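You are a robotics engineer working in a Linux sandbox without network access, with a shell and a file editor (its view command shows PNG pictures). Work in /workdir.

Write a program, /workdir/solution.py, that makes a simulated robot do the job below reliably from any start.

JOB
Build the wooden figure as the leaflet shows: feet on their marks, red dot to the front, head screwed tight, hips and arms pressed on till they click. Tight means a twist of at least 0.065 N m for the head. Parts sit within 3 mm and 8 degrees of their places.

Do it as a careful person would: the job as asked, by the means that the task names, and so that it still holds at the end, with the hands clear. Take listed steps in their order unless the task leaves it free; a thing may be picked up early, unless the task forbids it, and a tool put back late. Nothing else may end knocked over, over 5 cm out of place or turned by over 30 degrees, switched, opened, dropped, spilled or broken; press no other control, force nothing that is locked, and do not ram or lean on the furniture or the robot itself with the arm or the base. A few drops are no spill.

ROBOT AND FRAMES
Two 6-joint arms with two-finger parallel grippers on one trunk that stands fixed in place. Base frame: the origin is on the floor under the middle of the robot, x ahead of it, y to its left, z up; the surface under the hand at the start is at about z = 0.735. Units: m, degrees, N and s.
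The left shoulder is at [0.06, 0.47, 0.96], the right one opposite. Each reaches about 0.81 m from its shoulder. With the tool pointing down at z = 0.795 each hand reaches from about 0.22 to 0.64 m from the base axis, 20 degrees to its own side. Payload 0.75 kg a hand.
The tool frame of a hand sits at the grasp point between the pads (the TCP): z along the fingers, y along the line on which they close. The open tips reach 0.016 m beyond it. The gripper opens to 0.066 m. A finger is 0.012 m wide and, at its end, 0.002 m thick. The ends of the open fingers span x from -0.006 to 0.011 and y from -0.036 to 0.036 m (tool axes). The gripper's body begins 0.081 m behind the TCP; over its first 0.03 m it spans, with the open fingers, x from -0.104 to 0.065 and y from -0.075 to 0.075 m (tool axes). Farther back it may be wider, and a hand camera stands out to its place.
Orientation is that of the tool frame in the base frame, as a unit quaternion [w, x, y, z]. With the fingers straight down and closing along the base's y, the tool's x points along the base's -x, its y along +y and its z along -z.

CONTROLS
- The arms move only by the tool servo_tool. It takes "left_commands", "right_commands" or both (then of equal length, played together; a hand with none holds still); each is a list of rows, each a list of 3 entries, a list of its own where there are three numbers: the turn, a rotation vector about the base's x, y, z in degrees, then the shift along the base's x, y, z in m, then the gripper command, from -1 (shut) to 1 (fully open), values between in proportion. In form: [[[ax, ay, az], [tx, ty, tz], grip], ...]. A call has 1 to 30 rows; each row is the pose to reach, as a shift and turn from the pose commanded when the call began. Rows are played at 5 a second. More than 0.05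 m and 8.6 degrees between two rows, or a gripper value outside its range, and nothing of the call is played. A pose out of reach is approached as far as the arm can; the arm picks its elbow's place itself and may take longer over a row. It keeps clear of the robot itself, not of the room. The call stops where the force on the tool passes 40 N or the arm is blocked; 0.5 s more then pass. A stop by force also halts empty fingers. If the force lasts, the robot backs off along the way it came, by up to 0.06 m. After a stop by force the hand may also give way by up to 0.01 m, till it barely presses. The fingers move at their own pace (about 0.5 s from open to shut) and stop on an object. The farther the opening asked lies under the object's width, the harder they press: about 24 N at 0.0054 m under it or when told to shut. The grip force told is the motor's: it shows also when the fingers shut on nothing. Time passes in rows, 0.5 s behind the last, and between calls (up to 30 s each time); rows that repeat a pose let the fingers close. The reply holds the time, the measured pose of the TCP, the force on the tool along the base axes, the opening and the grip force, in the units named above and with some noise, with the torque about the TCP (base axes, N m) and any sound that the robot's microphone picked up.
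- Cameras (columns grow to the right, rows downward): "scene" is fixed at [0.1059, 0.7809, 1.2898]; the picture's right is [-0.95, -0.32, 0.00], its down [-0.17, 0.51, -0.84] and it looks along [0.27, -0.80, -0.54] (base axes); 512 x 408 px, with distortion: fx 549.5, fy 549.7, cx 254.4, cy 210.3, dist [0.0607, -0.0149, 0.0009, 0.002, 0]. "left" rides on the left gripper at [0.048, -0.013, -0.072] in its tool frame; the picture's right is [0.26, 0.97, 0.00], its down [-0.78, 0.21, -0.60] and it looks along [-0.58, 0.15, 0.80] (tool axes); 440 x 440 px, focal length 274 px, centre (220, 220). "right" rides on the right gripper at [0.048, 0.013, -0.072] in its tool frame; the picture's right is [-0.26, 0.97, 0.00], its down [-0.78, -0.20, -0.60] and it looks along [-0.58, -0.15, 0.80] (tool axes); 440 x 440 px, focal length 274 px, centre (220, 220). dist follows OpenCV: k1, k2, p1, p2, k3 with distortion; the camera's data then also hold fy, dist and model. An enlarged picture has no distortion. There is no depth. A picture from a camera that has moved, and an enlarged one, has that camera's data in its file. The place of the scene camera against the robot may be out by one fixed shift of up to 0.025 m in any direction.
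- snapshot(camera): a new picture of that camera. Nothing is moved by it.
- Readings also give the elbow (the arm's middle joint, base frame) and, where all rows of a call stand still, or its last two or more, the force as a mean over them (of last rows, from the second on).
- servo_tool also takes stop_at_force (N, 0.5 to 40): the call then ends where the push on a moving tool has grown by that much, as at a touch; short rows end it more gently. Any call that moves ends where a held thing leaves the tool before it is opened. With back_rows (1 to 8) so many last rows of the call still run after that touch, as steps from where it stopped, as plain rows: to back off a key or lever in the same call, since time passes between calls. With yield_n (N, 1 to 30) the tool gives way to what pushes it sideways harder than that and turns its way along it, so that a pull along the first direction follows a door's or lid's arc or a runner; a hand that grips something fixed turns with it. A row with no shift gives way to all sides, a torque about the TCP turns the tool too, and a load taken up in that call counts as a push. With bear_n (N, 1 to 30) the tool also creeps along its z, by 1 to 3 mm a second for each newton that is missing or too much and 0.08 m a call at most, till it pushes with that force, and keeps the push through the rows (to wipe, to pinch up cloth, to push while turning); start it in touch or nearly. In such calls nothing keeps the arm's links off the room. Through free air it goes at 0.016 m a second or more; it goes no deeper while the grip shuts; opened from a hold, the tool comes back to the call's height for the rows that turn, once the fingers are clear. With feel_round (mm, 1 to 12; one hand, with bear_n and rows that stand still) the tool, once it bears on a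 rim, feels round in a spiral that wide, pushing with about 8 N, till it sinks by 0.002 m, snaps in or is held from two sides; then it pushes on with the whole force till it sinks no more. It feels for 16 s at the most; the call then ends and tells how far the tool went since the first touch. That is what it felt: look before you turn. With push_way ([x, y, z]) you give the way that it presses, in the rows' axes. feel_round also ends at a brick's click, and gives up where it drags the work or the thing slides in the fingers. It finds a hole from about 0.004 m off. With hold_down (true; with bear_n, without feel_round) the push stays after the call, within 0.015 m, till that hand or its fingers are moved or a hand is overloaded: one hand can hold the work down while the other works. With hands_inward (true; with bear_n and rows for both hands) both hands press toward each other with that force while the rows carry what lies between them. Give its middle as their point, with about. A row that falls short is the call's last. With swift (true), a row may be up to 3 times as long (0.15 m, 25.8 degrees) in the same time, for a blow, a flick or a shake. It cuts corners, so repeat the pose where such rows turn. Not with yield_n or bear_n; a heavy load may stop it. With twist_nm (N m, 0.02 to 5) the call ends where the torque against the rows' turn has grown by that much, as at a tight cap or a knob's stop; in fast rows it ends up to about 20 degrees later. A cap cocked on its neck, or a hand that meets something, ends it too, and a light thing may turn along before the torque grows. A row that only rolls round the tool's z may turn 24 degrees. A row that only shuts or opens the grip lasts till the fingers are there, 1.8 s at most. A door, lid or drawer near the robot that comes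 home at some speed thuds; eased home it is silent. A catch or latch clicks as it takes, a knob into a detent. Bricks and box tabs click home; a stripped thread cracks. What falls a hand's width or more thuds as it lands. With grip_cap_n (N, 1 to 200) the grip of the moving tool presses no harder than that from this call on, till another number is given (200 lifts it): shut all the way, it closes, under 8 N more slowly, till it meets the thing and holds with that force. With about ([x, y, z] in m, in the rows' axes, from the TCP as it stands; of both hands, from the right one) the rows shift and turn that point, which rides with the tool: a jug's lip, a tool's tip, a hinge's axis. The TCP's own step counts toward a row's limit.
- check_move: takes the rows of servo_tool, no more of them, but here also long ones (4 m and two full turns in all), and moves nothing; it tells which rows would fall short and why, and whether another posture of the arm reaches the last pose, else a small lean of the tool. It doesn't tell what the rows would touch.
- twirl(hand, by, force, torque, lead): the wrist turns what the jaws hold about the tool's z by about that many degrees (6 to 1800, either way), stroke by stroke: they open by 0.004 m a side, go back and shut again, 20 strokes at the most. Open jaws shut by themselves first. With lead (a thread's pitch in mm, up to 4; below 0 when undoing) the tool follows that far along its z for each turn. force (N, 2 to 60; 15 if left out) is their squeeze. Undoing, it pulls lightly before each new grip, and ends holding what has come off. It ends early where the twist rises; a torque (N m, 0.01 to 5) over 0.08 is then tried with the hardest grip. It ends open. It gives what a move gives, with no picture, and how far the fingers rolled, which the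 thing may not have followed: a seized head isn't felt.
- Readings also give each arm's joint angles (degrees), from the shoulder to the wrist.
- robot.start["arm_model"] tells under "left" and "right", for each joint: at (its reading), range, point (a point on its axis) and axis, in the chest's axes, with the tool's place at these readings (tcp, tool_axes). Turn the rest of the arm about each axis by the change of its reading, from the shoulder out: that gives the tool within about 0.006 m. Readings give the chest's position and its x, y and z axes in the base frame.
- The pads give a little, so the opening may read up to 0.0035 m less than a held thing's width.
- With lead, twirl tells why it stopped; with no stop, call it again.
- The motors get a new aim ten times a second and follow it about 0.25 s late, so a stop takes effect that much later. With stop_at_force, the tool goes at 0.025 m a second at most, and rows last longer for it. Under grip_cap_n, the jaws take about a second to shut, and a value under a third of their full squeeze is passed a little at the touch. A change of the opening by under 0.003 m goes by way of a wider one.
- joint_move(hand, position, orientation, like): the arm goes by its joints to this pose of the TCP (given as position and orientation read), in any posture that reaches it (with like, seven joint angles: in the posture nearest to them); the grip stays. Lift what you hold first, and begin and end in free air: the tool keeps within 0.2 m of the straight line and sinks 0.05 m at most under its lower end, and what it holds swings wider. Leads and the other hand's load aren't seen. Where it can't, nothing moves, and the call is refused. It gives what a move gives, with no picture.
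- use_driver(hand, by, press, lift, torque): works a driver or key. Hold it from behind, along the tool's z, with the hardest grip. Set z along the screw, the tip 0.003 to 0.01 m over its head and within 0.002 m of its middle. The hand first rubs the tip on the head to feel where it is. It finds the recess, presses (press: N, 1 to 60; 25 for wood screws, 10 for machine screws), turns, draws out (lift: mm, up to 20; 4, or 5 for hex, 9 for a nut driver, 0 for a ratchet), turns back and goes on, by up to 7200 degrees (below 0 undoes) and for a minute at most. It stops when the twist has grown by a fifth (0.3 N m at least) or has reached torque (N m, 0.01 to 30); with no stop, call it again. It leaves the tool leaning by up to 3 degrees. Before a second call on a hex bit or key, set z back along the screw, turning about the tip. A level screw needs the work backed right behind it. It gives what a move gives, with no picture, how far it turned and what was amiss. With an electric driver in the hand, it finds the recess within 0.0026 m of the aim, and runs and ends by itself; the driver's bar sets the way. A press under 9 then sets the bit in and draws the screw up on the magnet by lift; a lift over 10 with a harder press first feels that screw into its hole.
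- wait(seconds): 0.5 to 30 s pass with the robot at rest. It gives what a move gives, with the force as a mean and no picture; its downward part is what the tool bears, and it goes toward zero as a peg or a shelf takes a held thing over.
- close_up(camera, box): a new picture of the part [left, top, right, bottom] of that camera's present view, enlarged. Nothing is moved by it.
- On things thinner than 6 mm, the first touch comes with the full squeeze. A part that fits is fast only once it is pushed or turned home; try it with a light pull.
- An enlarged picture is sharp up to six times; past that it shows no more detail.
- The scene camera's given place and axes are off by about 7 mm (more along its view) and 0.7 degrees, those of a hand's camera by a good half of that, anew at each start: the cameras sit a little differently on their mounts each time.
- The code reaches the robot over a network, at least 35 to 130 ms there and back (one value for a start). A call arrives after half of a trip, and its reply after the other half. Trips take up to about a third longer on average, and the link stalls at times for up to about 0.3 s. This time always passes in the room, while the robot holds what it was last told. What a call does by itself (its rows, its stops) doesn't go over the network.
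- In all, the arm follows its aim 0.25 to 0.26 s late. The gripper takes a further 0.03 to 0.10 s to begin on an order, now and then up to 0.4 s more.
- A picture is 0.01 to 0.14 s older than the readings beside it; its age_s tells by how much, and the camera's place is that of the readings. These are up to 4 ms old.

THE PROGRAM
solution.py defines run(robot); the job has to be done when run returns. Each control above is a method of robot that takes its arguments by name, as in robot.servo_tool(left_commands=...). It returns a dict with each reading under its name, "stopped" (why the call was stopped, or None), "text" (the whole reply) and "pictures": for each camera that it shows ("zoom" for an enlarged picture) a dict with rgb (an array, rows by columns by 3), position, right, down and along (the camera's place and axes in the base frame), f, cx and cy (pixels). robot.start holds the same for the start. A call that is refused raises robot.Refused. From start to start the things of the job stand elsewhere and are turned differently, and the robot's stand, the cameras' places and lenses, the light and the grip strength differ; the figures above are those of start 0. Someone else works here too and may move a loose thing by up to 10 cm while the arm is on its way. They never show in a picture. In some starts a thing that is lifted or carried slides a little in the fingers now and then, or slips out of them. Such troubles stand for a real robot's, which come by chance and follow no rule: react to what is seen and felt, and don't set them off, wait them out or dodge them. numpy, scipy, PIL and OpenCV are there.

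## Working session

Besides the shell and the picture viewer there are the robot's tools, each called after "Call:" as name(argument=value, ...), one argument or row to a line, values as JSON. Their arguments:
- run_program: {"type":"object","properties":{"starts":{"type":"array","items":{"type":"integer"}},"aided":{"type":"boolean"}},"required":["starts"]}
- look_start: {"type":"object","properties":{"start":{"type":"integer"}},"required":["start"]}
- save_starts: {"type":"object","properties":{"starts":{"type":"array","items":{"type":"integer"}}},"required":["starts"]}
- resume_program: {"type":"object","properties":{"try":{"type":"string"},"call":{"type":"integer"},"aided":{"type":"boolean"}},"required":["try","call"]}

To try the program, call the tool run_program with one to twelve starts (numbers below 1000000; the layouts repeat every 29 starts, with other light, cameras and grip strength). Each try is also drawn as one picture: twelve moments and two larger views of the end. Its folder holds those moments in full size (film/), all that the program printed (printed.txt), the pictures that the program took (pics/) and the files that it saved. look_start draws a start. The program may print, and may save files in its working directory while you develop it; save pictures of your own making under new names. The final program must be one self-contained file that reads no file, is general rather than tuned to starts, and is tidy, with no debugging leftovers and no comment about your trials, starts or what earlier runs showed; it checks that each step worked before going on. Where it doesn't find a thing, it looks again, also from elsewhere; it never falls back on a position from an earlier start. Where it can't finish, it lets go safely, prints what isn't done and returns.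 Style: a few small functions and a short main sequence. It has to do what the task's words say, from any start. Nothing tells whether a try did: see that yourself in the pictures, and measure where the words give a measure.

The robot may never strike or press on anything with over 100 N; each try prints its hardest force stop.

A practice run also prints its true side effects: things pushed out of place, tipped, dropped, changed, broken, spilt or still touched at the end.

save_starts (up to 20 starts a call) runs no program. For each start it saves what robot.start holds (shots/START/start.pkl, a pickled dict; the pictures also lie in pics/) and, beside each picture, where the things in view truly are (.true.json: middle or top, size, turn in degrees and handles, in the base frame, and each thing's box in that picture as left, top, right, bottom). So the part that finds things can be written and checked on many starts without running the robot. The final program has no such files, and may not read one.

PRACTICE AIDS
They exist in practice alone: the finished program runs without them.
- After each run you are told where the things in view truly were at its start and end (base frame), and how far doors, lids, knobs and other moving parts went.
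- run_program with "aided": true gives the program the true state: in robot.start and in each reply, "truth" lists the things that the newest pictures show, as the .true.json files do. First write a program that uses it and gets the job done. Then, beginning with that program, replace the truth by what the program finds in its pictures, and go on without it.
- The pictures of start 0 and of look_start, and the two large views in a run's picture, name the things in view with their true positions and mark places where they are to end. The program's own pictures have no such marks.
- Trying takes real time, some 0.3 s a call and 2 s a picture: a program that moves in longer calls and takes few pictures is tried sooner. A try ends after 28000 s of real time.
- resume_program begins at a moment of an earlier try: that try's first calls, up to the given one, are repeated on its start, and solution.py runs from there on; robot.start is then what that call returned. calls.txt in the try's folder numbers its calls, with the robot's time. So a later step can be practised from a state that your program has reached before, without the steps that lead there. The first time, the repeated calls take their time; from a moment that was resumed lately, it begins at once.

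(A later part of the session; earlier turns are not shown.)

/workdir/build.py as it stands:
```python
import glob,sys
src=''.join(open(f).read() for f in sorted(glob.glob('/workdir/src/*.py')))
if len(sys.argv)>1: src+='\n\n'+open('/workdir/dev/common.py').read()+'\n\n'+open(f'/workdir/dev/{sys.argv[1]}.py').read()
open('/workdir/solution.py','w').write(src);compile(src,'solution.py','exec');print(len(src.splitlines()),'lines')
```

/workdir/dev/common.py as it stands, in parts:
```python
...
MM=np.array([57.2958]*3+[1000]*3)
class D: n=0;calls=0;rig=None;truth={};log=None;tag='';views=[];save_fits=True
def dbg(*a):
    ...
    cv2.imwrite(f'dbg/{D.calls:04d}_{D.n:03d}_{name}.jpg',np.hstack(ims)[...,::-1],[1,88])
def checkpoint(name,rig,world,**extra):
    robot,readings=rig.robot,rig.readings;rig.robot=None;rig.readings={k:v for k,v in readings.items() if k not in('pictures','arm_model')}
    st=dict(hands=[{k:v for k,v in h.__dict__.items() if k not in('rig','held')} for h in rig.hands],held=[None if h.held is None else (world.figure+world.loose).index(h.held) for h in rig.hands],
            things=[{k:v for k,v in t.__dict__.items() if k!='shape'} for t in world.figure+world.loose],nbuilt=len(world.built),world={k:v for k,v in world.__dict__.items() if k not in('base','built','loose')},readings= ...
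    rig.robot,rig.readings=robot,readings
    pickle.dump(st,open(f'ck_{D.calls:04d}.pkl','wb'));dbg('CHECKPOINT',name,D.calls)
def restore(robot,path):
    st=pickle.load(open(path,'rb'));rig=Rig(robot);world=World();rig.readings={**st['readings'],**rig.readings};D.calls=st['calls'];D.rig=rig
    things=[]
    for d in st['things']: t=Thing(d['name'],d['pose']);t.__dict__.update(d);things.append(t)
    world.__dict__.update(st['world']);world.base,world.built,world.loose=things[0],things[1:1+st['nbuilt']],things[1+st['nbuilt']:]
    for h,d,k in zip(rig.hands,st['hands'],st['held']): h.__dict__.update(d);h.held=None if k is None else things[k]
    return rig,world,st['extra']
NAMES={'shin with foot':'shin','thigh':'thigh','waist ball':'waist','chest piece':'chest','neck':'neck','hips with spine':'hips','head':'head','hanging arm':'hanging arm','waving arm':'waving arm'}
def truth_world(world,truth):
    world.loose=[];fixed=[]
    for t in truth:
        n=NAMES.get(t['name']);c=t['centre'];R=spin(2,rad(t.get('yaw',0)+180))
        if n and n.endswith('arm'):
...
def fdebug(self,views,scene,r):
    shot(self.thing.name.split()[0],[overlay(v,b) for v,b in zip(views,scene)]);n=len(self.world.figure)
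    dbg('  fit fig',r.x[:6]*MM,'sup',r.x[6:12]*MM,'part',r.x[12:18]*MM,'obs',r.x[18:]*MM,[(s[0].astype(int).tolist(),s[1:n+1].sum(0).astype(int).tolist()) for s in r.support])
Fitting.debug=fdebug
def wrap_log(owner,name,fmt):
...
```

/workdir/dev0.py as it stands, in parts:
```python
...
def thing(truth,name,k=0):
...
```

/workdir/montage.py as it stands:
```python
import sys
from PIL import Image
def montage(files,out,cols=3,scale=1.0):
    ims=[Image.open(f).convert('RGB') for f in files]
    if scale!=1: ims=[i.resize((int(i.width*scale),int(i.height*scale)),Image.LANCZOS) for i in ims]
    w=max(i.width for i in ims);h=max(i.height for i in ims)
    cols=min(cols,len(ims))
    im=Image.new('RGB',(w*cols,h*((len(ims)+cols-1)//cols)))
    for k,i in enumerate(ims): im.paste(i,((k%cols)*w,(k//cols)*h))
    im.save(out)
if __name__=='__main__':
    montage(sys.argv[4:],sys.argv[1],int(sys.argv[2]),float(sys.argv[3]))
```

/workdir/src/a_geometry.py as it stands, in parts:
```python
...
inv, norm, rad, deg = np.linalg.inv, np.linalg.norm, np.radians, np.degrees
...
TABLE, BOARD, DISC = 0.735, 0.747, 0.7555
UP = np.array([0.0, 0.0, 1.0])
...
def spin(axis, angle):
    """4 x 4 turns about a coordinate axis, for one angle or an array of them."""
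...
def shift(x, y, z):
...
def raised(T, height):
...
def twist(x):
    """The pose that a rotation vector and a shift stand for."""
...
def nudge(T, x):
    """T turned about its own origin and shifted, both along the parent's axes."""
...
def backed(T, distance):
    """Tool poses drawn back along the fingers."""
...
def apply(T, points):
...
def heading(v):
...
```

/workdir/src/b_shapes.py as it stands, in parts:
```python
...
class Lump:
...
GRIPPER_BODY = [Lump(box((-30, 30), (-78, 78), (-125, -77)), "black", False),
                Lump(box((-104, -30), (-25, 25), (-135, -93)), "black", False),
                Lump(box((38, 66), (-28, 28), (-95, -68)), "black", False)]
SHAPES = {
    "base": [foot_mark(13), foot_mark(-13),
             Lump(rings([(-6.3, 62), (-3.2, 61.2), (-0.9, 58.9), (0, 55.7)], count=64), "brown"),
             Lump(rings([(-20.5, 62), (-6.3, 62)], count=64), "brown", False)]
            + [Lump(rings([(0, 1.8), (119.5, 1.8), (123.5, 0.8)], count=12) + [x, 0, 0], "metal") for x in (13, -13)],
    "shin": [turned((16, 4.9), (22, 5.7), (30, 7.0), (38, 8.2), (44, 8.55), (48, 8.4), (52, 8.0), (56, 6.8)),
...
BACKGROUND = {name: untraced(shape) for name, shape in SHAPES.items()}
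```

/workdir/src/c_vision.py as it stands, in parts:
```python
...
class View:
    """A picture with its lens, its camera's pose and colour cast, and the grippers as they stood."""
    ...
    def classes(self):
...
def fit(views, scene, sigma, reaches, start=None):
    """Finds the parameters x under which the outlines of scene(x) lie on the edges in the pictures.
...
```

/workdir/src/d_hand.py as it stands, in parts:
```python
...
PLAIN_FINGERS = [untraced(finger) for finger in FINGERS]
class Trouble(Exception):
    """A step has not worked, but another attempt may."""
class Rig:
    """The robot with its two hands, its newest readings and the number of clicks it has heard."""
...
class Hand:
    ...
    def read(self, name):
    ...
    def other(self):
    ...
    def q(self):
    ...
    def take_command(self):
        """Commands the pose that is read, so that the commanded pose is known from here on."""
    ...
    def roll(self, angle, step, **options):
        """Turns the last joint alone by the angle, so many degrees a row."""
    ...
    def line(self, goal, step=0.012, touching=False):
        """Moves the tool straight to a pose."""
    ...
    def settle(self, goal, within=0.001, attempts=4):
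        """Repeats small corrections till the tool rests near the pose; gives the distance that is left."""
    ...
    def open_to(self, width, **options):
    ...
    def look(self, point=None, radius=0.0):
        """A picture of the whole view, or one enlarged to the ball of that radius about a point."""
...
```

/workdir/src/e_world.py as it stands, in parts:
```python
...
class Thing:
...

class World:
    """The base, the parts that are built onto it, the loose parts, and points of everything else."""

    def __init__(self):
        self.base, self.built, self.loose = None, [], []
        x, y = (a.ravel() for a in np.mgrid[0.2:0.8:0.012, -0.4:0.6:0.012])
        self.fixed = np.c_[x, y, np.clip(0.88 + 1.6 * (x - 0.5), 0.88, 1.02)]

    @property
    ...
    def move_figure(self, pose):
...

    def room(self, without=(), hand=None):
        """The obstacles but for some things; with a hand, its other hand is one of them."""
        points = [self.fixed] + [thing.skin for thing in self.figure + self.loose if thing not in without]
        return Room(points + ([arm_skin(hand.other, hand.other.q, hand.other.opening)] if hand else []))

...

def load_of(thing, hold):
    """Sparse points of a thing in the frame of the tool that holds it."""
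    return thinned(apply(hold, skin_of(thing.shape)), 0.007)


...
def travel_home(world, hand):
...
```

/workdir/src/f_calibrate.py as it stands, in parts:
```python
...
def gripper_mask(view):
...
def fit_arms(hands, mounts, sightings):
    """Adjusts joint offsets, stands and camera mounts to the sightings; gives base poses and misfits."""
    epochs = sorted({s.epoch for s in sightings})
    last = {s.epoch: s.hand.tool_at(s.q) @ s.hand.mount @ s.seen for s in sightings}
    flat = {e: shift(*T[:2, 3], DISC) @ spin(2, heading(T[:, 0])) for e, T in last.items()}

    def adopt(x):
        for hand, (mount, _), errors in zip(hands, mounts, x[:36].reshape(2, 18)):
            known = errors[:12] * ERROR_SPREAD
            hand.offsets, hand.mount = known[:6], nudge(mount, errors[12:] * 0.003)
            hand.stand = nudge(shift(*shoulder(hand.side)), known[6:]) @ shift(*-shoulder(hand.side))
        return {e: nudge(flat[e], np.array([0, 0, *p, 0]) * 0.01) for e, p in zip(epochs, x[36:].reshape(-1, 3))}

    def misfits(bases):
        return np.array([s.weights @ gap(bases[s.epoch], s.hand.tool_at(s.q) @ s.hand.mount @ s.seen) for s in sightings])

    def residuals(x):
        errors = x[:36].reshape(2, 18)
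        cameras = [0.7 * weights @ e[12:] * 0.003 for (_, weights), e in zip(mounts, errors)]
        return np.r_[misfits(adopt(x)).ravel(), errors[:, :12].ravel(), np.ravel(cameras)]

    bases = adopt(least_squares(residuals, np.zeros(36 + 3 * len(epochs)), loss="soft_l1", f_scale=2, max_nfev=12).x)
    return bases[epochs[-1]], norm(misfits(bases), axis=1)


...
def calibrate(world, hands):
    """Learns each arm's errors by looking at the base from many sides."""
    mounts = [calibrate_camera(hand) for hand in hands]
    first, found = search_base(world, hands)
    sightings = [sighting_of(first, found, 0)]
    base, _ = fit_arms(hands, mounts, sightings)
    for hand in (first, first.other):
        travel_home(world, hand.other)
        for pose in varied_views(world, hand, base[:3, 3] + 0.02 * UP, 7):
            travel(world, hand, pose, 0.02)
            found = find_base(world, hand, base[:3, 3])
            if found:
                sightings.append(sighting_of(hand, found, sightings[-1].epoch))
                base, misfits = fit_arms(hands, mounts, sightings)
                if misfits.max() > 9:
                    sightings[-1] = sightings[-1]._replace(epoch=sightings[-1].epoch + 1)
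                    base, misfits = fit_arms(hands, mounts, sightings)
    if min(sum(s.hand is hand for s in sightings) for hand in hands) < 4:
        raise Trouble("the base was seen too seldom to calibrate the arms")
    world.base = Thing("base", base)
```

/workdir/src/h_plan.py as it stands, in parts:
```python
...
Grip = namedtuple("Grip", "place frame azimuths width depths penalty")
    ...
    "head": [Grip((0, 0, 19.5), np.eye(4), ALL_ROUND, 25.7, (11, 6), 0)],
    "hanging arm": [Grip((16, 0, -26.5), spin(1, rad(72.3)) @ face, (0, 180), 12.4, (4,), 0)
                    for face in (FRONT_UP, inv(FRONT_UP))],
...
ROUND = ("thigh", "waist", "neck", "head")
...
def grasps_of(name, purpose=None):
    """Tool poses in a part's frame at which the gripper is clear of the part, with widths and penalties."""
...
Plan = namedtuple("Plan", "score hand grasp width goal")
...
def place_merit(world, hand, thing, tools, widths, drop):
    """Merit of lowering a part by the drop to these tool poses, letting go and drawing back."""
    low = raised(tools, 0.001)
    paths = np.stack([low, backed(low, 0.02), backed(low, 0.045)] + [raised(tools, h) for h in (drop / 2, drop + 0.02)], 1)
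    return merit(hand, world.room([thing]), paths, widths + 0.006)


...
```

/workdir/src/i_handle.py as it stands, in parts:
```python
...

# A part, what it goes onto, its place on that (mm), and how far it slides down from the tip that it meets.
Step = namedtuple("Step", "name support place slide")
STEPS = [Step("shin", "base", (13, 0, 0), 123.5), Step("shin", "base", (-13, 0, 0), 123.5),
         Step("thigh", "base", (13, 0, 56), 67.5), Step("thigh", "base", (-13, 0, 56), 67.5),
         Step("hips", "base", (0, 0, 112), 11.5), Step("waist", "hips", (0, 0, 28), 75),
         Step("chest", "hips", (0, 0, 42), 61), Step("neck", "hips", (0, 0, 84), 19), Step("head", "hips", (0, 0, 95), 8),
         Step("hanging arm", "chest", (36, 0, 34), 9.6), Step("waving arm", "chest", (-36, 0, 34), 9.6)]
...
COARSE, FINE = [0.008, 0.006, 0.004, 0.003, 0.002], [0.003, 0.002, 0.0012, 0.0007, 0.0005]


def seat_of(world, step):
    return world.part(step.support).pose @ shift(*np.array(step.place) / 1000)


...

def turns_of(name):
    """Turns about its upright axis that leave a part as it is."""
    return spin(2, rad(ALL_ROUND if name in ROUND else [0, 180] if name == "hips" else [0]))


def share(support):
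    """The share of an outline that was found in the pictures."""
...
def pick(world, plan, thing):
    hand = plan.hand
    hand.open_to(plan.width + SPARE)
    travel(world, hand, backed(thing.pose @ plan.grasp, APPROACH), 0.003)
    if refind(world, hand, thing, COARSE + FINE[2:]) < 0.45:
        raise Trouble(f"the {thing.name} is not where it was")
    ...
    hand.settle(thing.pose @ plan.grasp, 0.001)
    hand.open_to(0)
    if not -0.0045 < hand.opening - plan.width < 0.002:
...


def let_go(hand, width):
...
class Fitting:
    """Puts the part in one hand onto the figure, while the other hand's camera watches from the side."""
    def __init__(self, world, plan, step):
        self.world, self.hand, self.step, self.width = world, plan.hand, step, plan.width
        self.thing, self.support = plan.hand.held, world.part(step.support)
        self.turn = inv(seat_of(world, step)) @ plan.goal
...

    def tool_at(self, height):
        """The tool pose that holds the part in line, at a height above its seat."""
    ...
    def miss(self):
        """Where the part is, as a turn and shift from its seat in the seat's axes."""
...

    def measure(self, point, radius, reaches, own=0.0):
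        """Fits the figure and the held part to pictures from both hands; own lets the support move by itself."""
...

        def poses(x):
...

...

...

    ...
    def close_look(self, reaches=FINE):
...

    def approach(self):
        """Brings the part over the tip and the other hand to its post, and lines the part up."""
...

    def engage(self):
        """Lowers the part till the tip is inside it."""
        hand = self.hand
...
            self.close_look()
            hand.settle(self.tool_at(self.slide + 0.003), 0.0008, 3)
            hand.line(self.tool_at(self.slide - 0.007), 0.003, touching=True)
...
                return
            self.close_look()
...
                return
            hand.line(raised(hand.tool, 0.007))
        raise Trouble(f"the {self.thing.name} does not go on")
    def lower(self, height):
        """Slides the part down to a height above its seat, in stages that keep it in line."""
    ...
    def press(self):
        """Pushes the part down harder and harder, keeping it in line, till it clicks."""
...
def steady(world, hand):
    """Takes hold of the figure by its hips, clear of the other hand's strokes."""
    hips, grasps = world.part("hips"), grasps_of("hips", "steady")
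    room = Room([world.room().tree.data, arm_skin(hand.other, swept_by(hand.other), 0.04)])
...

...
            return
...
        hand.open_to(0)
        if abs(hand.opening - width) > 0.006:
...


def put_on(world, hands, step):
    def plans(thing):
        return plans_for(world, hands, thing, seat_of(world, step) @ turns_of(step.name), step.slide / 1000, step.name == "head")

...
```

```bash
cd /workdir
python3 - <<'E'
p='src/i_handle.py';s=open(p).read()
s=s.replace("hand.open_to(0, grip_cap_n=15)","hand.open_to(0)")
s=s.replace('''        for attempt in range(6):
            self.close_look()
            hand.settle(self.tool_at(self.slide + 0.003), 0.0008, 3)
            hand.line(self.tool_at(self.slide - 0.007), 0.003, touching=True)
            if self.miss()[5] < self.slide - 0.0035:
                return
''','''        for attempt in range(8):
            self.close_look()
            hand.settle(self.tool_at(self.slide + 0.003), 0.0008, 3)
            hand.line(self.tool_at(self.slide - 0.007), 0.003, touching=True)
            if self.miss()[5] < self.slide - 0.005:
                return
            self.close_look()
            if self.miss()[5] < self.slide - 0.0015 and norm(self.miss()[3:5]) < 0.0016:
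                return
''')
s=s.replace('''

def put_on(''','''

def screw_on(world, hand, head, width):
    """Turns the head in long strokes till a fresh grip can no longer turn it with the tightening twist."""
    grip = raised(hand.tool, -0.003)
    steady(world, hand.other)
    trial = False
    for stroke in range(16):
        angle, step = (rad(40), 4) if trial else (rad(160) - hand.q[5], 18)
        firm = "torque" in (hand.roll(angle, step, twist_nm=TIGHT)["stopped"] or "")
        if firm and trial:
            return
        trial = firm
        hand.open_to(width + 0.011)
        hand.roll(rad(-150) - hand.q[5], 23)
        hand.settle(grip @ spin(2, heading((inv(grip) @ hand.tool)[:, 0])), 0.0025, 2)
        hand.open_to(0)
        if abs(hand.opening - width) > 0.006:
            raise Trouble("the head is not between the fingers")
    raise Trouble("the head does not get tight")


def put_on(''')
s=s.replace("COARSE, FINE =","TIGHT = 0.11\nCOARSE, FINE =")
open(p,'w').write(s)
E
cat > dev/h2.py <<'E'
def tr(name):
    t=[t for t in D.rig.readings.get('truth') or [] if t['name']==name]
    return t and (t[0]['centre'],t[0].get('yaw'))
def finish(f):
    world=f.world;let_go(f.hand,f.width);f.thing.pose=seat_of(world,f.step)@f.turn;world.loose.remove(f.thing);world.built.append(f.thing)
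    B=world.base.pose;world.move_figure(shift(*B[:2,3],DISC)@spin(2,heading(B[:,0])))
wrap_log(Hand,'roll',lambda r,h,a,s,**k:k and f'{deg(a):.0f} q6 {deg(h.q[5]):.0f} M {h.read("moment")}')
def run(robot):
    rig,world,ex=restore(robot,'/workdir/runs/013_start20/ck_0470.pkl')
    try:
        h=rig.hands[0];step=STEPS[8];f=Fitting(world,Plan(0,h,None,ex['width'],seat_of(world,step)@ex['turn']),step);f.bias=ex['bias']
        h.line(f.tool_at(f.slide+0.012));h.take_command();h.other.take_command()
        f.engage();screw_on(world,h,f.thing,f.width)
        finish(f);h.other.open_to(0.045);h.other.line(backed(h.other.tool,0.045))
        for k in (9,10):
            checkpoint(f'step{k}',rig,world)
            f=put_on(world,rig.hands,STEPS[k]);f.engage();f.lower(0.002);f.close_look();f.press();dbg('pressed',f.miss()*MM);f.close_look();finish(f)
        for h in rig.hands: travel_home(world,h)
    except Exception: dbg(traceback.format_exc());print('EXC')
E
python3 build.py h2
```

```text
1481 lines
```

Call:
resume_program(
  try="013_start20",
  call=470,
  aided=true,
)

```text
start 20: the program ran to its end; ended at 856 s after 167 calls; force stops 0; side effects: lf chest is still touched; lf arm down is still touched; picture: runs/017_start20/film.png
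truly, at the start (base frame, m): figure base middle [0.384, 0.08, 0.807], turned -87.0 degrees; shin with foot middle [0.355, 0.328, 0.763], turned 34.0 degrees; thigh middle [0.463, 0.304, 0.763], turned -118.0 degrees; shin with foot middle [0.545, 0.299, 0.763], turned -140.0 degrees; thigh middle [0.548, 0.18, 0.763], turned 36.0 degrees; waist ball middle [0.48, 0.137, 0.742], turned -104.0 degrees; chest piece middle [0.52, 0.072, 0.756], turned -18.0 degrees; neck middle [0.503, -0.195, 0.74], turned 107.0 degrees; hips with spine middle [0.451, -0.186, 0.786], turned -126.0 degrees; head middle [0.441, -0.101, 0.764], turned 133.0 degrees; hanging arm middle [0.319, 0.236, 0.742], turned 180.0 degrees; waving arm middle [0.303, -0.077, 0.742], turned -145.0 degrees; leg parts board middle [0.46, 0.235, 0.751], turned -90.0 degrees; yellow t-shirt middle [0.452, 0.469, 0.761], its own corners (two of the hem, then the upper outer ends) [[0.47, 0.461, 0.736], [0.436, 0.519, 0.736], [0.414, 0.556, 0.74], [0.519, 0.396, 0.736]], the middle of its top edge [0.452, 0.584, 0.736], 24% lying open; trunk parts board middle [0.482, -0.085, 0.749], turned -84.0 degrees; leaflet middle [0.685, 0.036, 0.868], turned -92.0 degrees
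truly, at the end (base frame, m): figure base middle [0.387, 0.079, 0.807], turned -92.0 degrees; shin with foot middle [0.378, 0.093, 0.783], turned -93.0 degrees; thigh middle [0.387, 0.093, 0.839], turned 120.0 degrees; shin with foot middle [0.377, 0.066, 0.783], turned -92.0 degrees; thigh middle [0.386, 0.066, 0.839], turned -49.0 degrees; waist ball middle [0.387, 0.079, 0.902], turned -81.0 degrees; chest piece middle [0.387, 0.079, 0.93], turned -95.0 degrees; neck middle [0.386, 0.08, 0.957], turned 139.0 degrees; hips with spine middle [0.387, 0.079, 0.919], turned -90.0 degrees; head middle [0.387, 0.079, 0.979], turned -125.0 degrees; hanging arm middle [0.392, 0.128, 0.916], turned -99.0 degrees; waving arm middle [0.303, -0.077, 0.742], turned -145.0 degrees; leg parts board middle [0.46, 0.235, 0.751], turned -90.0 degrees; trunk parts board middle [0.482, -0.085, 0.749], turned -84.0 degrees; leaflet middle [0.685, 0.036, 0.868], turned -92.0 degrees; yellow t-shirt middle [0.452, 0.469, 0.761], its own corners (two of the hem, then the upper outer ends) [[0.47, 0.461, 0.736], [0.436, 0.519, 0.736], [0.414, 0.556, 0.74], [0.519, 0.396, 0.736]], the middle of its top edge [0.452, 0.584, 0.736], 24% lying open
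EXC
```

```bash
cd /workdir; cut -c1-200 runs/017_start20/log.txt | grep -v "fit fig\|back q6" | sed 's/cpu[0-9]*//'
```

```text
[475 632s ] measure [0.75 0.67] miss [-0.28 -0.55 -0.    1.44 -0.53 19.36]
[481 636s ] measure [0.77 0.62] miss [-0.33 -0.15 -0.    0.05 -0.39  5.51]
[481 636s ] engage miss [-0.33 -0.15 -0.    0.05 -0.39  5.51]
[493 659s ] roll 126 q6 160 M [-0.08, -0.1, 0.02]
[498 672s ] roll 310 q6 160 M [-0.01, 0.14, 0.02]
[504 685s ] roll 309 q6 159 M [0.1, 0.0, 0.02]
[509 697s ] roll 310 q6 160 M [0.15, 0.19, 0.02]
[515 711s ] roll 310 q6 160 M [0.08, 0.12, -0.01]
[519 722s ] roll 310 q6 160 M [0.19, 0.16, 0.0]
[523 734s ] roll 310 q6 160 M [-0.12, -0.11, 0.03]
[527 745s ]     servo_tool {'twist_nm': 0.11} stopped in row 13 (left hand): the torque grew by the amount asked; the commanded pose is now the measured one stopped in row 13 (left hand): the torq
[527 745s ] roll 310 q6 61 M [-0.26, -0.23, -0.11]
[533 754s ]     servo_tool {'twist_nm': 0.11} stopped in row 3 (left hand): the torque grew by the amount asked; the commanded pose is now the measured one stopped in row 3 (left hand): the torque
[533 754s ] roll 40 q6 -142 M [0.16, 0.23, -0.18]
[537 761s ] CHECKPOINT step9 537
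[537 761s ] plans_for hanging arm left score 3.28 lean -20->71
[537 761s ] plans_for hanging arm left score 3.28 lean -20->71
[545 783s ] refind hanging arm 0.81 [ 0.   -0.   -0.54  4.01 -2.9  -0.03]
[548 785s ] refind hanging arm 0.86 [-0.   -0.   -0.03 -0.12 -0.4  -0.03]
[555 794s ] pick hanging arm width 10.6/12.4 hold err [ 0.03  0.03 -0.14  1.17  0.   -0.13]
[562 808s ] measure [0.82 0.66] miss [-0.57 -0.66  0.12  3.1   1.02 23.15]
[564 808s ] measure [0.66 0.56] miss [-1.51 -0.47 -0.39  2.71  1.45 23.27]
[568 811s ] measure [0.6 0.6] miss [ 0.06 -0.24 -2.09 -0.17 -0.18 14.62]
[574 815s ] measure [0.64 0.64] miss [-0.72  0.94  0.66 -0.11  0.2  13.49]
[577 817s ] measure [0.56 0.61] miss [-0.06 -0.27  0.64 -0.89  0.91 13.5 ]
[583 821s ] measure [0.63 0.65] miss [-0.47  0.79  0.53  0.71  0.81 10.67]
[586 822s ] measure [0.68 0.6 ] miss [ 0.11  0.34 -0.19  1.2   0.11 16.  ]
[592 827s ] measure [0.56 0.56] miss [-1.52  0.92  0.97  0.6  -0.4  12.49]
[595 828s ] measure [0.63 0.61] miss [-1.46  0.72 -0.02 -0.02  0.42 17.26]
[601 833s ] measure [0.66 0.64] miss [-0.59  1.06  2.49  1.42  0.15 10.02]
[604 834s ] measure [0.62 0.64] miss [-0.43  1.48  1.77  1.46 -0.26 16.8 ]
[609 838s ] measure [0.72 0.6 ] miss [-1.1   0.86  0.76  0.75 -0.53 11.82]
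[612 839s ] measure [0.76 0.6 ] miss [-1.17  0.65  0.19  0.01 -0.39 19.18]
[618 844s ] measure [0.63 0.53] miss [-0.54  0.63  1.4  -0.15 -0.12 12.22]
[621 845s ] measure [0.62 0.57] miss [ 0.13 -0.23  0.91 -1.76 -0.36 16.72]
[627 849s ] measure [0.68 0.64] miss [-0.52  0.52  2.09 -0.14  1.84  8.35]
[630 850s ] measure [0.66 0.6 ] miss [-0.32  0.71  2.47 -0.01  2.22 13.96]
[636 855s ] measure [0.63 0.67] miss [-1.34  0.72  0.82  0.63 -0.17 12.83]
[637 856s ] Traceback (most recent call last):
  File "solution.py", line 1479, in run
    f=put_on(world,rig.hands,STEPS[k]);f.engage();f.lower(0.002);f.close_look();f.press();dbg('pressed',f.miss()*MM);f.close_look();finish(f)
                                       ~~~~~~~~^^
  File "solution.py", line 1445, in g
    r=f(*a,**k);s=fmt(r,*a,**k)
  File "solution.py", line 1301, in engage
    raise Trouble(f"the {self.thing.name} does not go on")
<run_path>.Trouble: the hanging arm does not go on
```

```bash
cd /workdir; ls runs/017_start20/dbg | grep hang | tr '\n' ' '; python3 montage.py tmp/m.png 2 0.8 runs/017_start20/dbg/05{62,68,74,83}*hanging.jpg runs/017_start20/dbg/06{27,36}*hanging.jpg
```

```text
0562_005_hanging.jpg 0564_006_hanging.jpg 0568_007_hanging.jpg 0574_008_hanging.jpg 0577_009_hanging.jpg 0583_010_hanging.jpg 0586_011_hanging.jpg 0592_012_hanging.jpg 0595_013_hanging.jpg 0601_014_hanging.jpg 0604_015_hanging.jpg 0609_016_hanging.jpg 0612_017_hanging.jpg 0618_018_hanging.jpg 0621_019_hanging.jpg 0627_020_hanging.jpg 0630_021_hanging.jpg 0636_022_hanging.jpg 
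```

View /workdir/tmp/m.png

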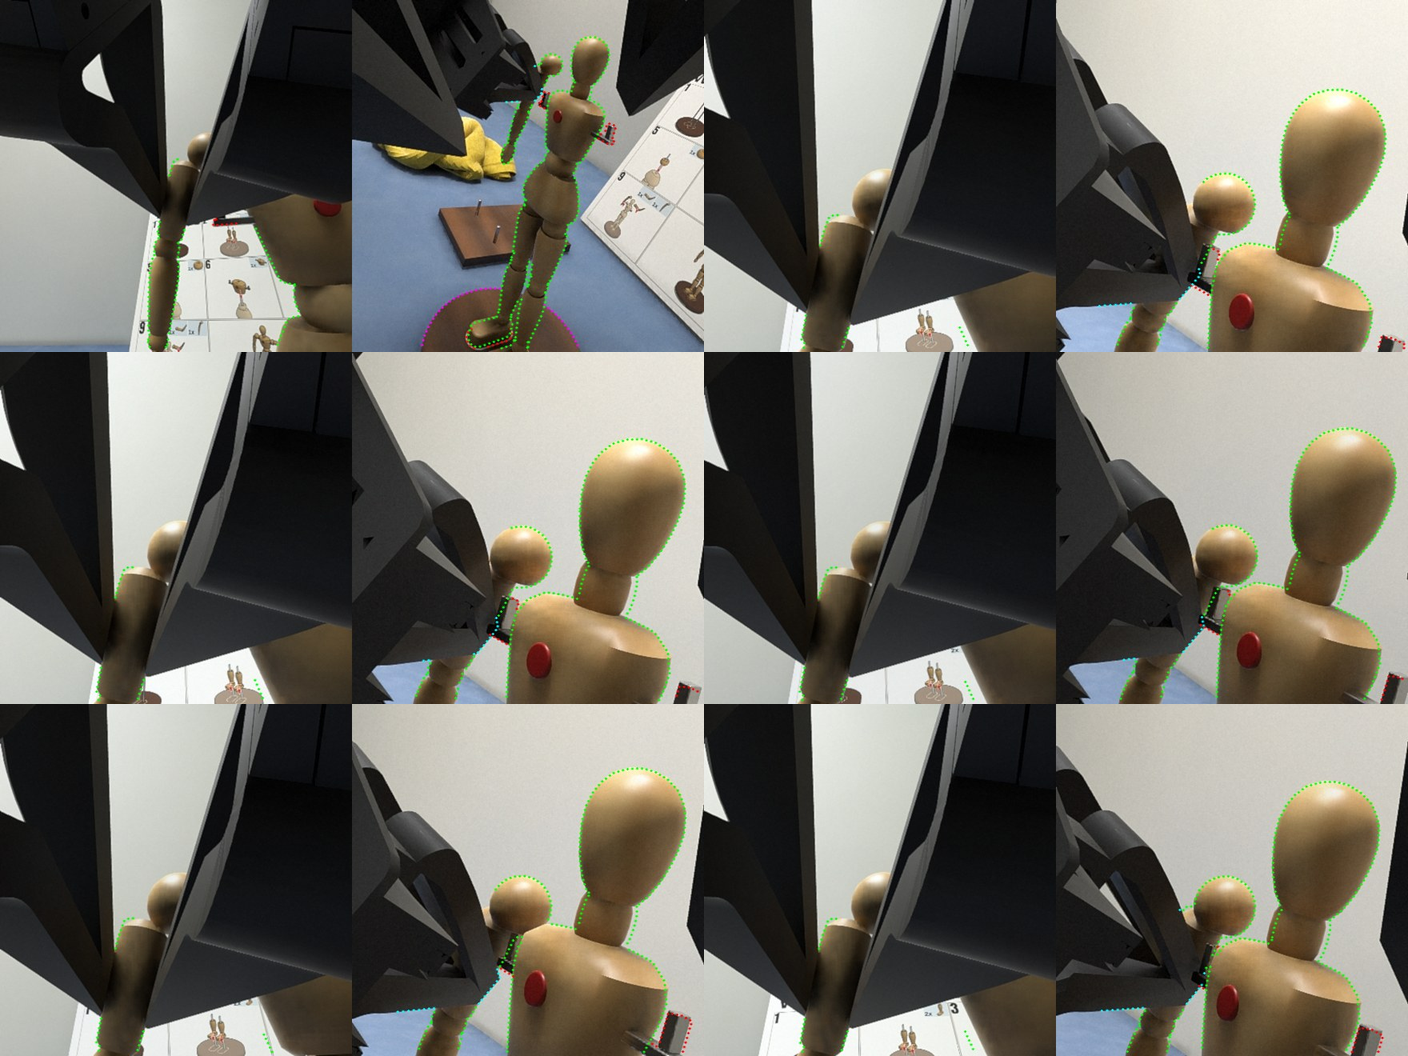

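```bash
cd /workdir; python3 - <<'E'
p='src/e_world.py';s=open(p).read()
a=s.index('class World:');b=s.index('    def room(self')
s=s[:a]+'''# A part, what it goes onto, its place in the figure (mm), and how far it slides down from the tip that it meets.
Step = namedtuple("Step", "name support place slide")
STEPS = [Step("shin", "base", (13, 0, 0), 123.5), Step("shin", "base", (-13, 0, 0), 123.5),
         Step("thigh", "base", (13, 0, 56), 67.5), Step("thigh", "base", (-13, 0, 56), 67.5),
         Step("hips", "base", (0, 0, 112), 11.5), Step("waist", "hips", (0, 0, 140), 75),
         Step("chest", "hips", (0, 0, 154), 61), Step("neck", "hips", (0, 0, 196), 19), Step("head", "hips", (0, 0, 207), 8),
         Step("hanging arm", "chest", (36, 0, 188), 9.6), Step("waving arm", "chest", (-36, 0, 188), 9.6)]
SLACK = np.array([0.006, 0.006, 0.035, 0.0004, 0.0004, 0.0004, 0.008, 0.008, 0.06, 0.0003, 0.0003, 0.0004])


def frames_of(base, slack):
    """The figure's frame as the base, the hips and the chest carry it, given the slack of the last two."""
    hips = base @ shift(0, 0, 0.118) @ twist(slack[:6]) @ shift(0, 0, -0.118)
    return {"base": base, "hips": hips, "chest": hips @ shift(0, 0, 0.175) @ twist(slack[6:]) @ shift(0, 0, -0.175)}


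class World:
    """The base's pose, the steps that are done on it, the loose parts, and points of everything else."""

    def __init__(self):
        self.base, self.slack, self.done, self.loose = None, np.zeros(12), [], []
        x, y = (a.ravel() for a in np.mgrid[0.2:0.8:0.012, -0.4:0.6:0.012])
        self.fixed = np.c_[x, y, np.clip(0.88 + 1.6 * (x - 0.5), 0.88, 1.02)]

    def bodies(self, base, slack):
        """The (shape, pose) of the base and the parts on it; the neck has too much play to be traced."""
        frames = frames_of(base, slack)
        return [(SHAPES["base"], base)] + [
            ((BACKGROUND if step.name == "neck" else SHAPES)[step.name],
             frames.get(step.name, frames[step.support]) @ shift(*np.array(step.place) / 1000)) for step in self.done]

    @property
    def figure(self):
        if self.base is None:
            return []
        names = ["base"] + [step.name for step in self.done]
        return [Thing(name, pose) for name, (_, pose) in zip(names, self.bodies(self.base, self.slack))]

    def built_shape(self):
        """The lumps of the parts on the base, in the base's frame."""
        return [Lump(apply(pose, lump.points) * 1000, lump.kind, lump.traced)
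                for shape, pose in self.bodies(np.eye(4), self.slack)[1:] for lump in shape]

    def seat(self, step):
        return frames_of(self.base, self.slack)[step.support] @ shift(*np.array(step.place) / 1000)

    def tip(self, step):
        return apply(self.seat(step), UP * (step.slide - 8.6 * step.name.endswith("arm")) / 1000)

'''+s[b:]
s=s.replace('''def load_of(''','''def level(base):
    """The base's pose as it stands flat on the table."""
    return shift(*base[:2, 3], DISC) @ spin(2, heading(base[:, 0]))


def load_of(''')
open(p,'w').write(s)
p='src/f_calibrate.py';s=open(p).read()
s=s.replace('world.base = Thing("base", base)','world.base = base').replace('flat = {e: shift(*T[:2, 3], DISC) @ spin(2, heading(T[:, 0])) for e, T in last.items()}','flat = {e: level(T) for e, T in last.items()}')
open(p,'w').write(s)
p='src/h_plan.py';s=open(p).read()
s=s.replace('Grip((16, 0, -26.5), spin(1, rad(72.3)) @ face, (0, 180), 12.4, (4,), 0)','Grip((18.7, 0, -35), spin(1, rad(72.3)) @ face, (0, 180), 11.2, (4,), 0)')
s=s.replace("[raised(tools, h) for h in (drop / 2, drop + 0.02)], 1)","[raised(tools, h) for h in (drop / 2, drop + 0.003, drop + 0.016)], 1)")
open(p,'w').write(s)
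p='src/i_handle.py';s=open(p).read()
a=s.index('# A part, what it goes onto');b=s.index('TIGHT =');s=s[:a]+s[b:]
a=s.index('def seat_of');b=s.index('def turns_of');s=s[:a]+s[b:]
import re
s=re.sub(r'seat_of\((self\.world|world), ([\w.]+)\)',r'\1.seat(\2)',s);s=re.sub(r'tip_of\((self\.world|world), ([\w.]+)\)',r'\1.tip(\2)',s)
s=s.replace("self.thing, self.support = plan.hand.held, world.part(step.support)","self.thing = plan.hand.held")
a=s.index('    def measure(self');b=s.index('    def approach(self')
s=s[:a]+'''    def measure(self, windows, reaches):
        """Fits the figure and the held part to pictures of the windows (hand, point, radius)."""
        world, hand = self.world, self.hand
        views = [looker.look(point, radius) for looker, point, radius in windows]
        part, pivot = hand.tool @ hand.hold, shift(*windows[0][1])
        around = [(BACKGROUND[thing.name], thing.pose) for thing in world.loose if thing is not self.thing]

        def base(x):
            return nudge(pivot, x[:6]) @ inv(pivot) @ world.base

        def scene(x):
            things = [(self.thing.shape, nudge(part, x[6:12]))] + world.bodies(base(x), x[18:]) + around
            return [view.bodies(things, nudge(view.camera, x[12:18] * (looker is not hand)))
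                    for view, (looker, _, _) in zip(views, windows)]

        spread = np.r_[0.004, 0.004, 0.02, [0.003] * 2, 0.002, [0.05] * 3, [0.002] * 3, [0.004] * 3, [0.002] * 3, SLACK]
        result = fit(views, scene, spread, reaches, np.r_[np.zeros(12), self.bias, world.slack])
        self.debug(views, scene(result.x), result)
        world.base, world.slack = base(result.x), result.x[18:]
        hand.hold, self.bias = inv(hand.tool) @ nudge(part, result.x[6:12]), result.x[12:18]
        if self.thing.name in ROUND:
            self.turn = spin(2, heading((inv(world.seat(self.step)) @ hand.tool @ hand.hold)[:, 0]))
        return share([s[0] for s in result.support]), share([b for s in result.support for b in s[1:2 + len(world.done)]])

    def debug(self, *a):
        pass

    def close_look(self):
        hand, name = self.hand, self.thing.name
        point = (hand.tool @ hand.hold)[:3, 3] + (-0.005 if name.endswith("arm") else 0.008) * UP
        windows = [(looker, point, 0.035 if name in ("neck", "waist") else 0.05) for looker in (hand, hand.other)]
        if name.endswith("arm"):
            windows = [(hand, point - 0.025 * UP, 0.07), (hand.other, point, 0.025),
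                       (hand.other, apply(self.world.base, 0.18 * UP), 0.07)]
        return self.measure(windows, FINE)

'''+s[b:]
s=s.replace('''        centre = (world.tip(self.step) + world.base.pose[:3, 3]) / 2
        part, figure = self.measure(centre + 0.01 * UP, 0.07 + 0.7 * (centre[2] - DISC), COARSE)
''','''        centre = (world.tip(self.step) + world.base[:3, 3]) / 2
        part, figure = self.measure([(looker, centre + 0.01 * UP, 0.07 + 0.7 * (centre[2] - DISC))
                                     for looker in (hand, hand.other)], COARSE)
''')
s=s.replace('''hips, grasps = world.part("hips"), grasps_of("hips", "steady")''','''hips, grasps = world.figure[5], grasps_of("hips", "steady")''')
open(p,'w').write(s)
p='dev/common.py';s=open(p).read()
a=s.index('def checkpoint');b=s.index('NAMES=')
s=s[:a]+'''def checkpoint(name,rig,world,**extra):
    st=dict(hands=[{k:v for k,v in h.__dict__.items() if k not in('rig','held','look')} for h in rig.hands],held=[world.loose.index(h.held) if h.held in world.loose else None for h in rig.hands],
            things=[{k:v for k,v in t.__dict__.items() if k!='shape'} for t in world.loose],ndone=len(world.done),world={k:v for k,v in world.__dict__.items() if k not in('done','loose')},
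            readings={k:v for k,v in rig.readings.items() if k not in('pictures','arm_model')},calls=D.calls,extra=extra)
    pickle.dump(st,open(f'ck_{D.calls:04d}.pkl','wb'));dbg('CHECKPOINT',name,D.calls)
def restore(robot,path):
    st=pickle.load(open(path,'rb'));robot.start.update({**st['readings'],**robot.start});rig=Rig(robot);world=World();D.calls=st['calls'];D.rig=rig
    things=[]
    for d in st['things']: t=Thing(d['name'],d['pose']);t.__dict__.update(d);things.append(t)
    world.__dict__.update(st['world'])
    if 'nbuilt' in st: world.base=things[0].pose;n=st['nbuilt'];world.done=STEPS[:n];world.loose=things[1+n:]
    else: world.done=STEPS[:st['ndone']];world.loose=things
    for h,d,k in zip(rig.hands,st['hands'],st['held']): h.__dict__.update(d);h.held=None if k is None else things[k]
    return rig,world,st['extra']
def tr(name):
    t=[t for t in D.rig.readings.get('truth') or [] if t['name']==name]
    return t and (t[0]['centre'],t[0].get('yaw'),t[0].get('tilt'))
'''+s[b:]
s=s.replace("dbg('  fit fig',r.x[:6]*MM,'sup',r.x[6:12]*MM,'part',r.x[12:18]*MM,'obs',r.x[18:]*MM,","dbg('  fit fig',r.x[:6]*MM,'part',r.x[6:12]*MM,'obs',r.x[12:18]*MM,'hips',r.x[18:24]*MM,'chest',r.x[24:]*MM,")
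open(p,'w').write(s)
E
cat > dev/h3.py <<'E'
def finish(f):
    world=f.world;let_go(f.hand,f.width);world.loose.remove(f.thing);world.done.append(f.step);world.base=level(world.base)
def run(robot):
    rig,world,ex=restore(robot,'/workdir/runs/017_start20/ck_0537.pkl')
    try:
        for k in (9,10):
            checkpoint(f'step{k}',rig,world)
            f=put_on(world,rig.hands,STEPS[k]);f.engage();f.lower(0.002);f.close_look();f.press();dbg('pressed',f.miss()*MM);f.close_look();finish(f)
        for h in rig.hands: travel_home(world,h)
    except Exception: dbg(traceback.format_exc());print('EXC')
E
python3 build.py h3
```

```text
1492 lines
```

Call:
resume_program(
  try="017_start20",
  call=537,
)

```text
start 20: the program ran to its end; ended at 880 s after 96 calls; force stops 0; side effects: none; picture: runs/018_start20/film.png
truly, at the start (base frame, m): figure base middle [0.384, 0.08, 0.807], turned -87.0 degrees; shin with foot middle [0.355, 0.328, 0.763], turned 34.0 degrees; thigh middle [0.463, 0.304, 0.763], turned -118.0 degrees; shin with foot middle [0.545, 0.299, 0.763], turned -140.0 degrees; thigh middle [0.548, 0.18, 0.763], turned 36.0 degrees; waist ball middle [0.48, 0.137, 0.742], turned -104.0 degrees; chest piece middle [0.52, 0.072, 0.756], turned -18.0 degrees; neck middle [0.503, -0.195, 0.74], turned 107.0 degrees; hips with spine middle [0.451, -0.186, 0.786], turned -126.0 degrees; head middle [0.441, -0.101, 0.764], turned 133.0 degrees; hanging arm middle [0.319, 0.236, 0.742], turned 180.0 degrees; waving arm middle [0.303, -0.077, 0.742], turned -145.0 degrees; leg parts board middle [0.46, 0.235, 0.751], turned -90.0 degrees; yellow t-shirt middle [0.452, 0.469, 0.761], its own corners (two of the hem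, then the upper outer ends) [[0.47, 0.461, 0.736], [0.436, 0.519, 0.736], [0.414, 0.556, 0.74], [0.519, 0.396, 0.736]], the middle of its top edge [0.452, 0.584, 0.736], 24% lying open; trunk parts board middle [0.482, -0.085, 0.749], turned -84.0 degrees; leaflet middle [0.685, 0.036, 0.868], turned -92.0 degrees
truly, at the end (base frame, m): figure base middle [0.383, 0.078, 0.807], turned -88.0 degrees; shin with foot middle [0.374, 0.091, 0.783], turned -89.0 degrees; thigh middle [0.383, 0.091, 0.839], turned 125.0 degrees; shin with foot middle [0.375, 0.064, 0.783], turned -88.0 degrees; thigh middle [0.384, 0.065, 0.839], turned -45.0 degrees; waist ball middle [0.383, 0.077, 0.902], turned -73.0 degrees; chest piece middle [0.383, 0.078, 0.93], turned -86.0 degrees; neck middle [0.383, 0.078, 0.957], turned 148.0 degrees; hips with spine middle [0.383, 0.078, 0.919], turned -86.0 degrees; head middle [0.383, 0.078, 0.979], turned -121.0 degrees; hanging arm middle [0.38, 0.125, 0.899], turned -89.0 degrees; waving arm middle [0.388, 0.007, 0.965], turned -87.0 degrees; yellow t-shirt middle [0.452, 0.469, 0.761], its own corners (two of the hem, then the upper outer ends) [[0.47, 0.461, 0.736], [0.436, 0.519, 0.736], [0.414, 0.556, 0.74], [0.519, 0.396, 0.736]], the middle of its top edge [0.452, 0.584, 0.736], 24% lying open; leg parts board middle [0.46, 0.235, 0.751], turned -90.0 degrees
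```

```bash
cd /workdir; cut -c1-200 runs/018_start20/log.txt | grep -v "fit fig\|back q6" | sed 's/cpu[0-9]*//'; grep "fit fig" runs/018_start20/log.txt | head -5 | sed 's/.*hips/hips/'
```

```text
[537 761s ] CHECKPOINT step9 537
[537 761s ] plans_for hanging arm left score 3.00 lean -10->80
[537 761s ] plans_for hanging arm left score 3.00 lean -10->80
[545 783s ] refind hanging arm 0.73 [-0.   -0.01 -0.65  3.64 -2.78  0.04]
[548 785s ] refind hanging arm 0.8 [-0.01 -0.   -0.17  0.09 -0.42  0.04]
[555 793s ] pick hanging arm width 10.6/11.2 hold err [ 0.1  -0.04 -0.33  0.07  0.   -0.89]
[561 807s ] measure [0.77 0.65] miss [-0.51 -0.28 -1.89  0.3   0.7  25.72]
[564 807s ] measure [0.74 0.56] miss [-0.09 -0.61 -5.07  0.66  1.14 25.94]
[568 809s ] measure [0.72 0.63] miss [ 0.51  0.16 -1.19 -0.6   0.74 16.76]
[572 814s ] engage miss [ 0.14  0.3   0.03  0.91 -0.49  4.43]
[573 814s ] lower 0.002 miss [ 0.14  0.06  0.09  0.74 -0.3   1.63] F [-0.2, 5.2, 2.6]
[576 814s ] measure [0.75 0.63] miss [ 0.11  0.1  -0.54  0.48  0.32  1.67]
[577 816s ]     servo_tool {} None heard: snap
[578 817s ] pressed [-0.21  0.27  0.02  0.56 -0.41  0.26]
[581 817s ] measure [0.78 0.68] miss [-0.6   0.15 -0.28  0.44  0.01  0.14]
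[583 820s ] CHECKPOINT step10 583
[583 820s ] plans_for waving arm right score 3.73 lean 10->89
[583 820s ] plans_for waving arm right score 3.73 lean 10->89
[590 833s ] refind waving arm 0.64 [ 0.03 -0.02 -1.05  2.56 -1.32  0.19]
[593 836s ] refind waving arm 0.75 [ 0.03 -0.   -0.21  0.06 -0.21  0.24]
[598 842s ] pick waving arm width 10.6/13.8 hold err [ 0.05 -0.21 -0.07 -0.17  0.   -0.85]
[604 853s ] measure [0.56 0.67] miss [-0.55  0.49  3.96  0.86  0.99 25.59]
[607 853s ] measure [0.5  0.64] miss [-1.08  0.73  4.47  0.81  0.6  26.28]
[612 856s ] measure [0.56 0.62] miss [-0.83 -0.54 -0.06 -0.31 -0.77 16.15]
[619 860s ] measure [0.5  0.68] miss [-0.65 -0.54  0.24  0.39 -1.13  6.24]
[619 860s ] engage miss [-0.65 -0.54  0.24  0.39 -1.13  6.24]
[620 862s ] lower 0.002 miss [-0.25  0.04 -0.13 -0.19 -0.19  2.55] F [-0.1, -4.2, 2.5]
[623 862s ] measure [0.46 0.68] miss [-0.61 -0.18 -0.14 -0.46 -0.41  2.25]
[624 864s ]     servo_tool {} None heard: snap
[625 864s ] pressed [-0.51  0.29 -0.02 -0.4  -0.79 -1.07]
[628 864s ] measure [0.47 0.66] miss [-0.74  0.18 -0.06 -0.52 -1.27 -1.1 ]
hips [-0.11 -0.05 -0.01 -0.03  0.08 -0.01] chest [-0.05 -0.08  0.95  0.01 -0.02 -0.17] [([42, 56], [15, 28]), ([28, 35], [109, 162])]
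hips [ 0.09  0.09 -0.27  0.01  0.03  0.  ] chest [-0.03  0.09  1.21 -0.02  0.04 -0.33] [([48, 66], [18, 31]), ([55, 74], [39, 79]), ([43, 58], [92, 154])]
hips [ 0.12  0.11 -0.26  0.04  0.07  0.  ] chest [-0.06  0.15  1.45  0.02  0.12 -0.27] [([47, 67], [13, 29]), ([52, 77], [47, 66]), ([46, 58], [92, 146])]
hips [ 0.09  0.06 -0.13  0.06  0.08  0.  ] chest [-0.04  0.07  1.25 -0.01  0.11 -0.22] [([47, 63], [17, 35]), ([43, 61], [44, 50]), ([41, 50], [77, 134])]
hips [ 0.09  0.08 -0.11  0.06  0.03  0.05] chest [-0.04  0.    1.26 -0.04  0.08 -0.27] [([48, 63], [23, 35]), ([45, 59], [46, 52]), ([41, 49], [82, 136])]
```

```bash
cd /workdir
git init -q 2>/dev/null; printf 'runs\nshots\ntmp\npics\nstart0\n__pycache__\n' > .gitignore; git add -A >/dev/null; git -c user.name=a -c user.email=a@b commit -qm "arms and head work" ; cat dev/cal.py | tail -22
cat > tmp/lib.py <<'E'
import glob,pickle,sys
exec(''.join(open(f).read() for f in sorted(glob.glob('/workdir/src/*.py'))))
np.set_printoptions(precision=2,suppress=True,linewidth=200)
def load(path):
    data,truth=pickle.load(open(path,'rb'))[:2];views=[]
    for side,d,poses in data:
        v=View.__new__(View);v.__dict__.update(d)
        v.fingers=list(zip(PLAIN_FINGERS,poses[:2]));v.other_hand=[(s,v.camera@T) for s,T in zip(PLAIN_FINGERS+[GRIPPER_BODY],poses[2:])];views.append(v)
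    return views,truth
def sheet(ims,cols,scale=1,path='/workdir/tmp/m.png'):
    ims=[cv2.resize(np.ascontiguousarray(i),None,fx=scale,fy=scale,interpolation=cv2.INTER_AREA) for i in ims];ims+=[ims[0]*0]*(-len(ims)%cols)
    cv2.imwrite(path,np.vstack([np.hstack(ims[k:k+cols]) for k in range(0,len(ims),cols)])[...,::-1])
E
cat > tmp/s1.py <<'E'
exec(open('/workdir/tmp/lib.py').read())
views,truth=load('runs/011_start12/survey.pkl');ims=[]
for v in views[1::3]:
    c=v.classes();m=np.stack([c['wood'],c['brown']*.5+c['cloth'],c['blue']*.6],-1)*255;m[gripper_mask(v)]=90
    ims+=[v.rgb[::-1,::-1],m.astype(np.uint8)[::-1,::-1]]
sheet(ims,4,.85)
E
python3 tmp/s1.py
```

```text
        checkpoint('cal',rig,world)
        V=[]
        for hand in rig.hands[::-1]:
            s=SIDE[hand.side];travel_home(world,hand.other)
            for x,y,az,lean in ((.28,.05-.26*s,0,-25),(.48,.05-.22*s,15,-15),(.52,.05-.02*s,30,-5),(.28,.05-.05*s,60,-15),(.3,.05-.25*s,95,0),(.45,.05-.2*s,75,15),(.42,.05-.1*s,20,15)):
                T=hand.aimed(np.array([x,y,TABLE]),tool_turn(az*s,lean),.33,10.)
                q,r=hand.solve(T)
                if r<0 or world.room([],hand).clearance(hand,q[None],.066)[0]<.015: dbg('skip',hand.side,x,y);continue
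                travel(world,hand,T,.02);v=hand.look();V.append((hand.side,{k:x for k,x in v.__dict__.items() if k!='grippers'},[T for _,T in v.grippers]))
        pickle.dump((V,list(D.truth.values())),open('survey.pkl','wb'))
        hand=rig.hands[0];T=placed(tool_turn(-45,30),[.38,.15,.95]);travel(world,hand,T)
        rng=np.random.default_rng(0)
        for k in range(14):
            G=nudge(T,np.r_[0,0,0,rng.normal(0,.003,3)]);e=[]
            for j in range(3): hand.line(G);e.append(norm(gap(hand.tool,G)[3:])*1000)
            dbg('small',np.array(e))
        for k in range(3):
            hand.settle(raised(T,.05),.0005);e=[]
            for j in range(5): G=raised(T,.04-.01*j);hand.line(G,.004);e.append(gap(hand.tool,G)[3:]*1000)
            dbg('down',np.ravel(e))
    except Exception: dbg(traceback.format_exc());print('EXC')
    pickle.dump(MOVES,open('moves.pkl','wb'))bash: git: command not found
bash: git: command not found
```

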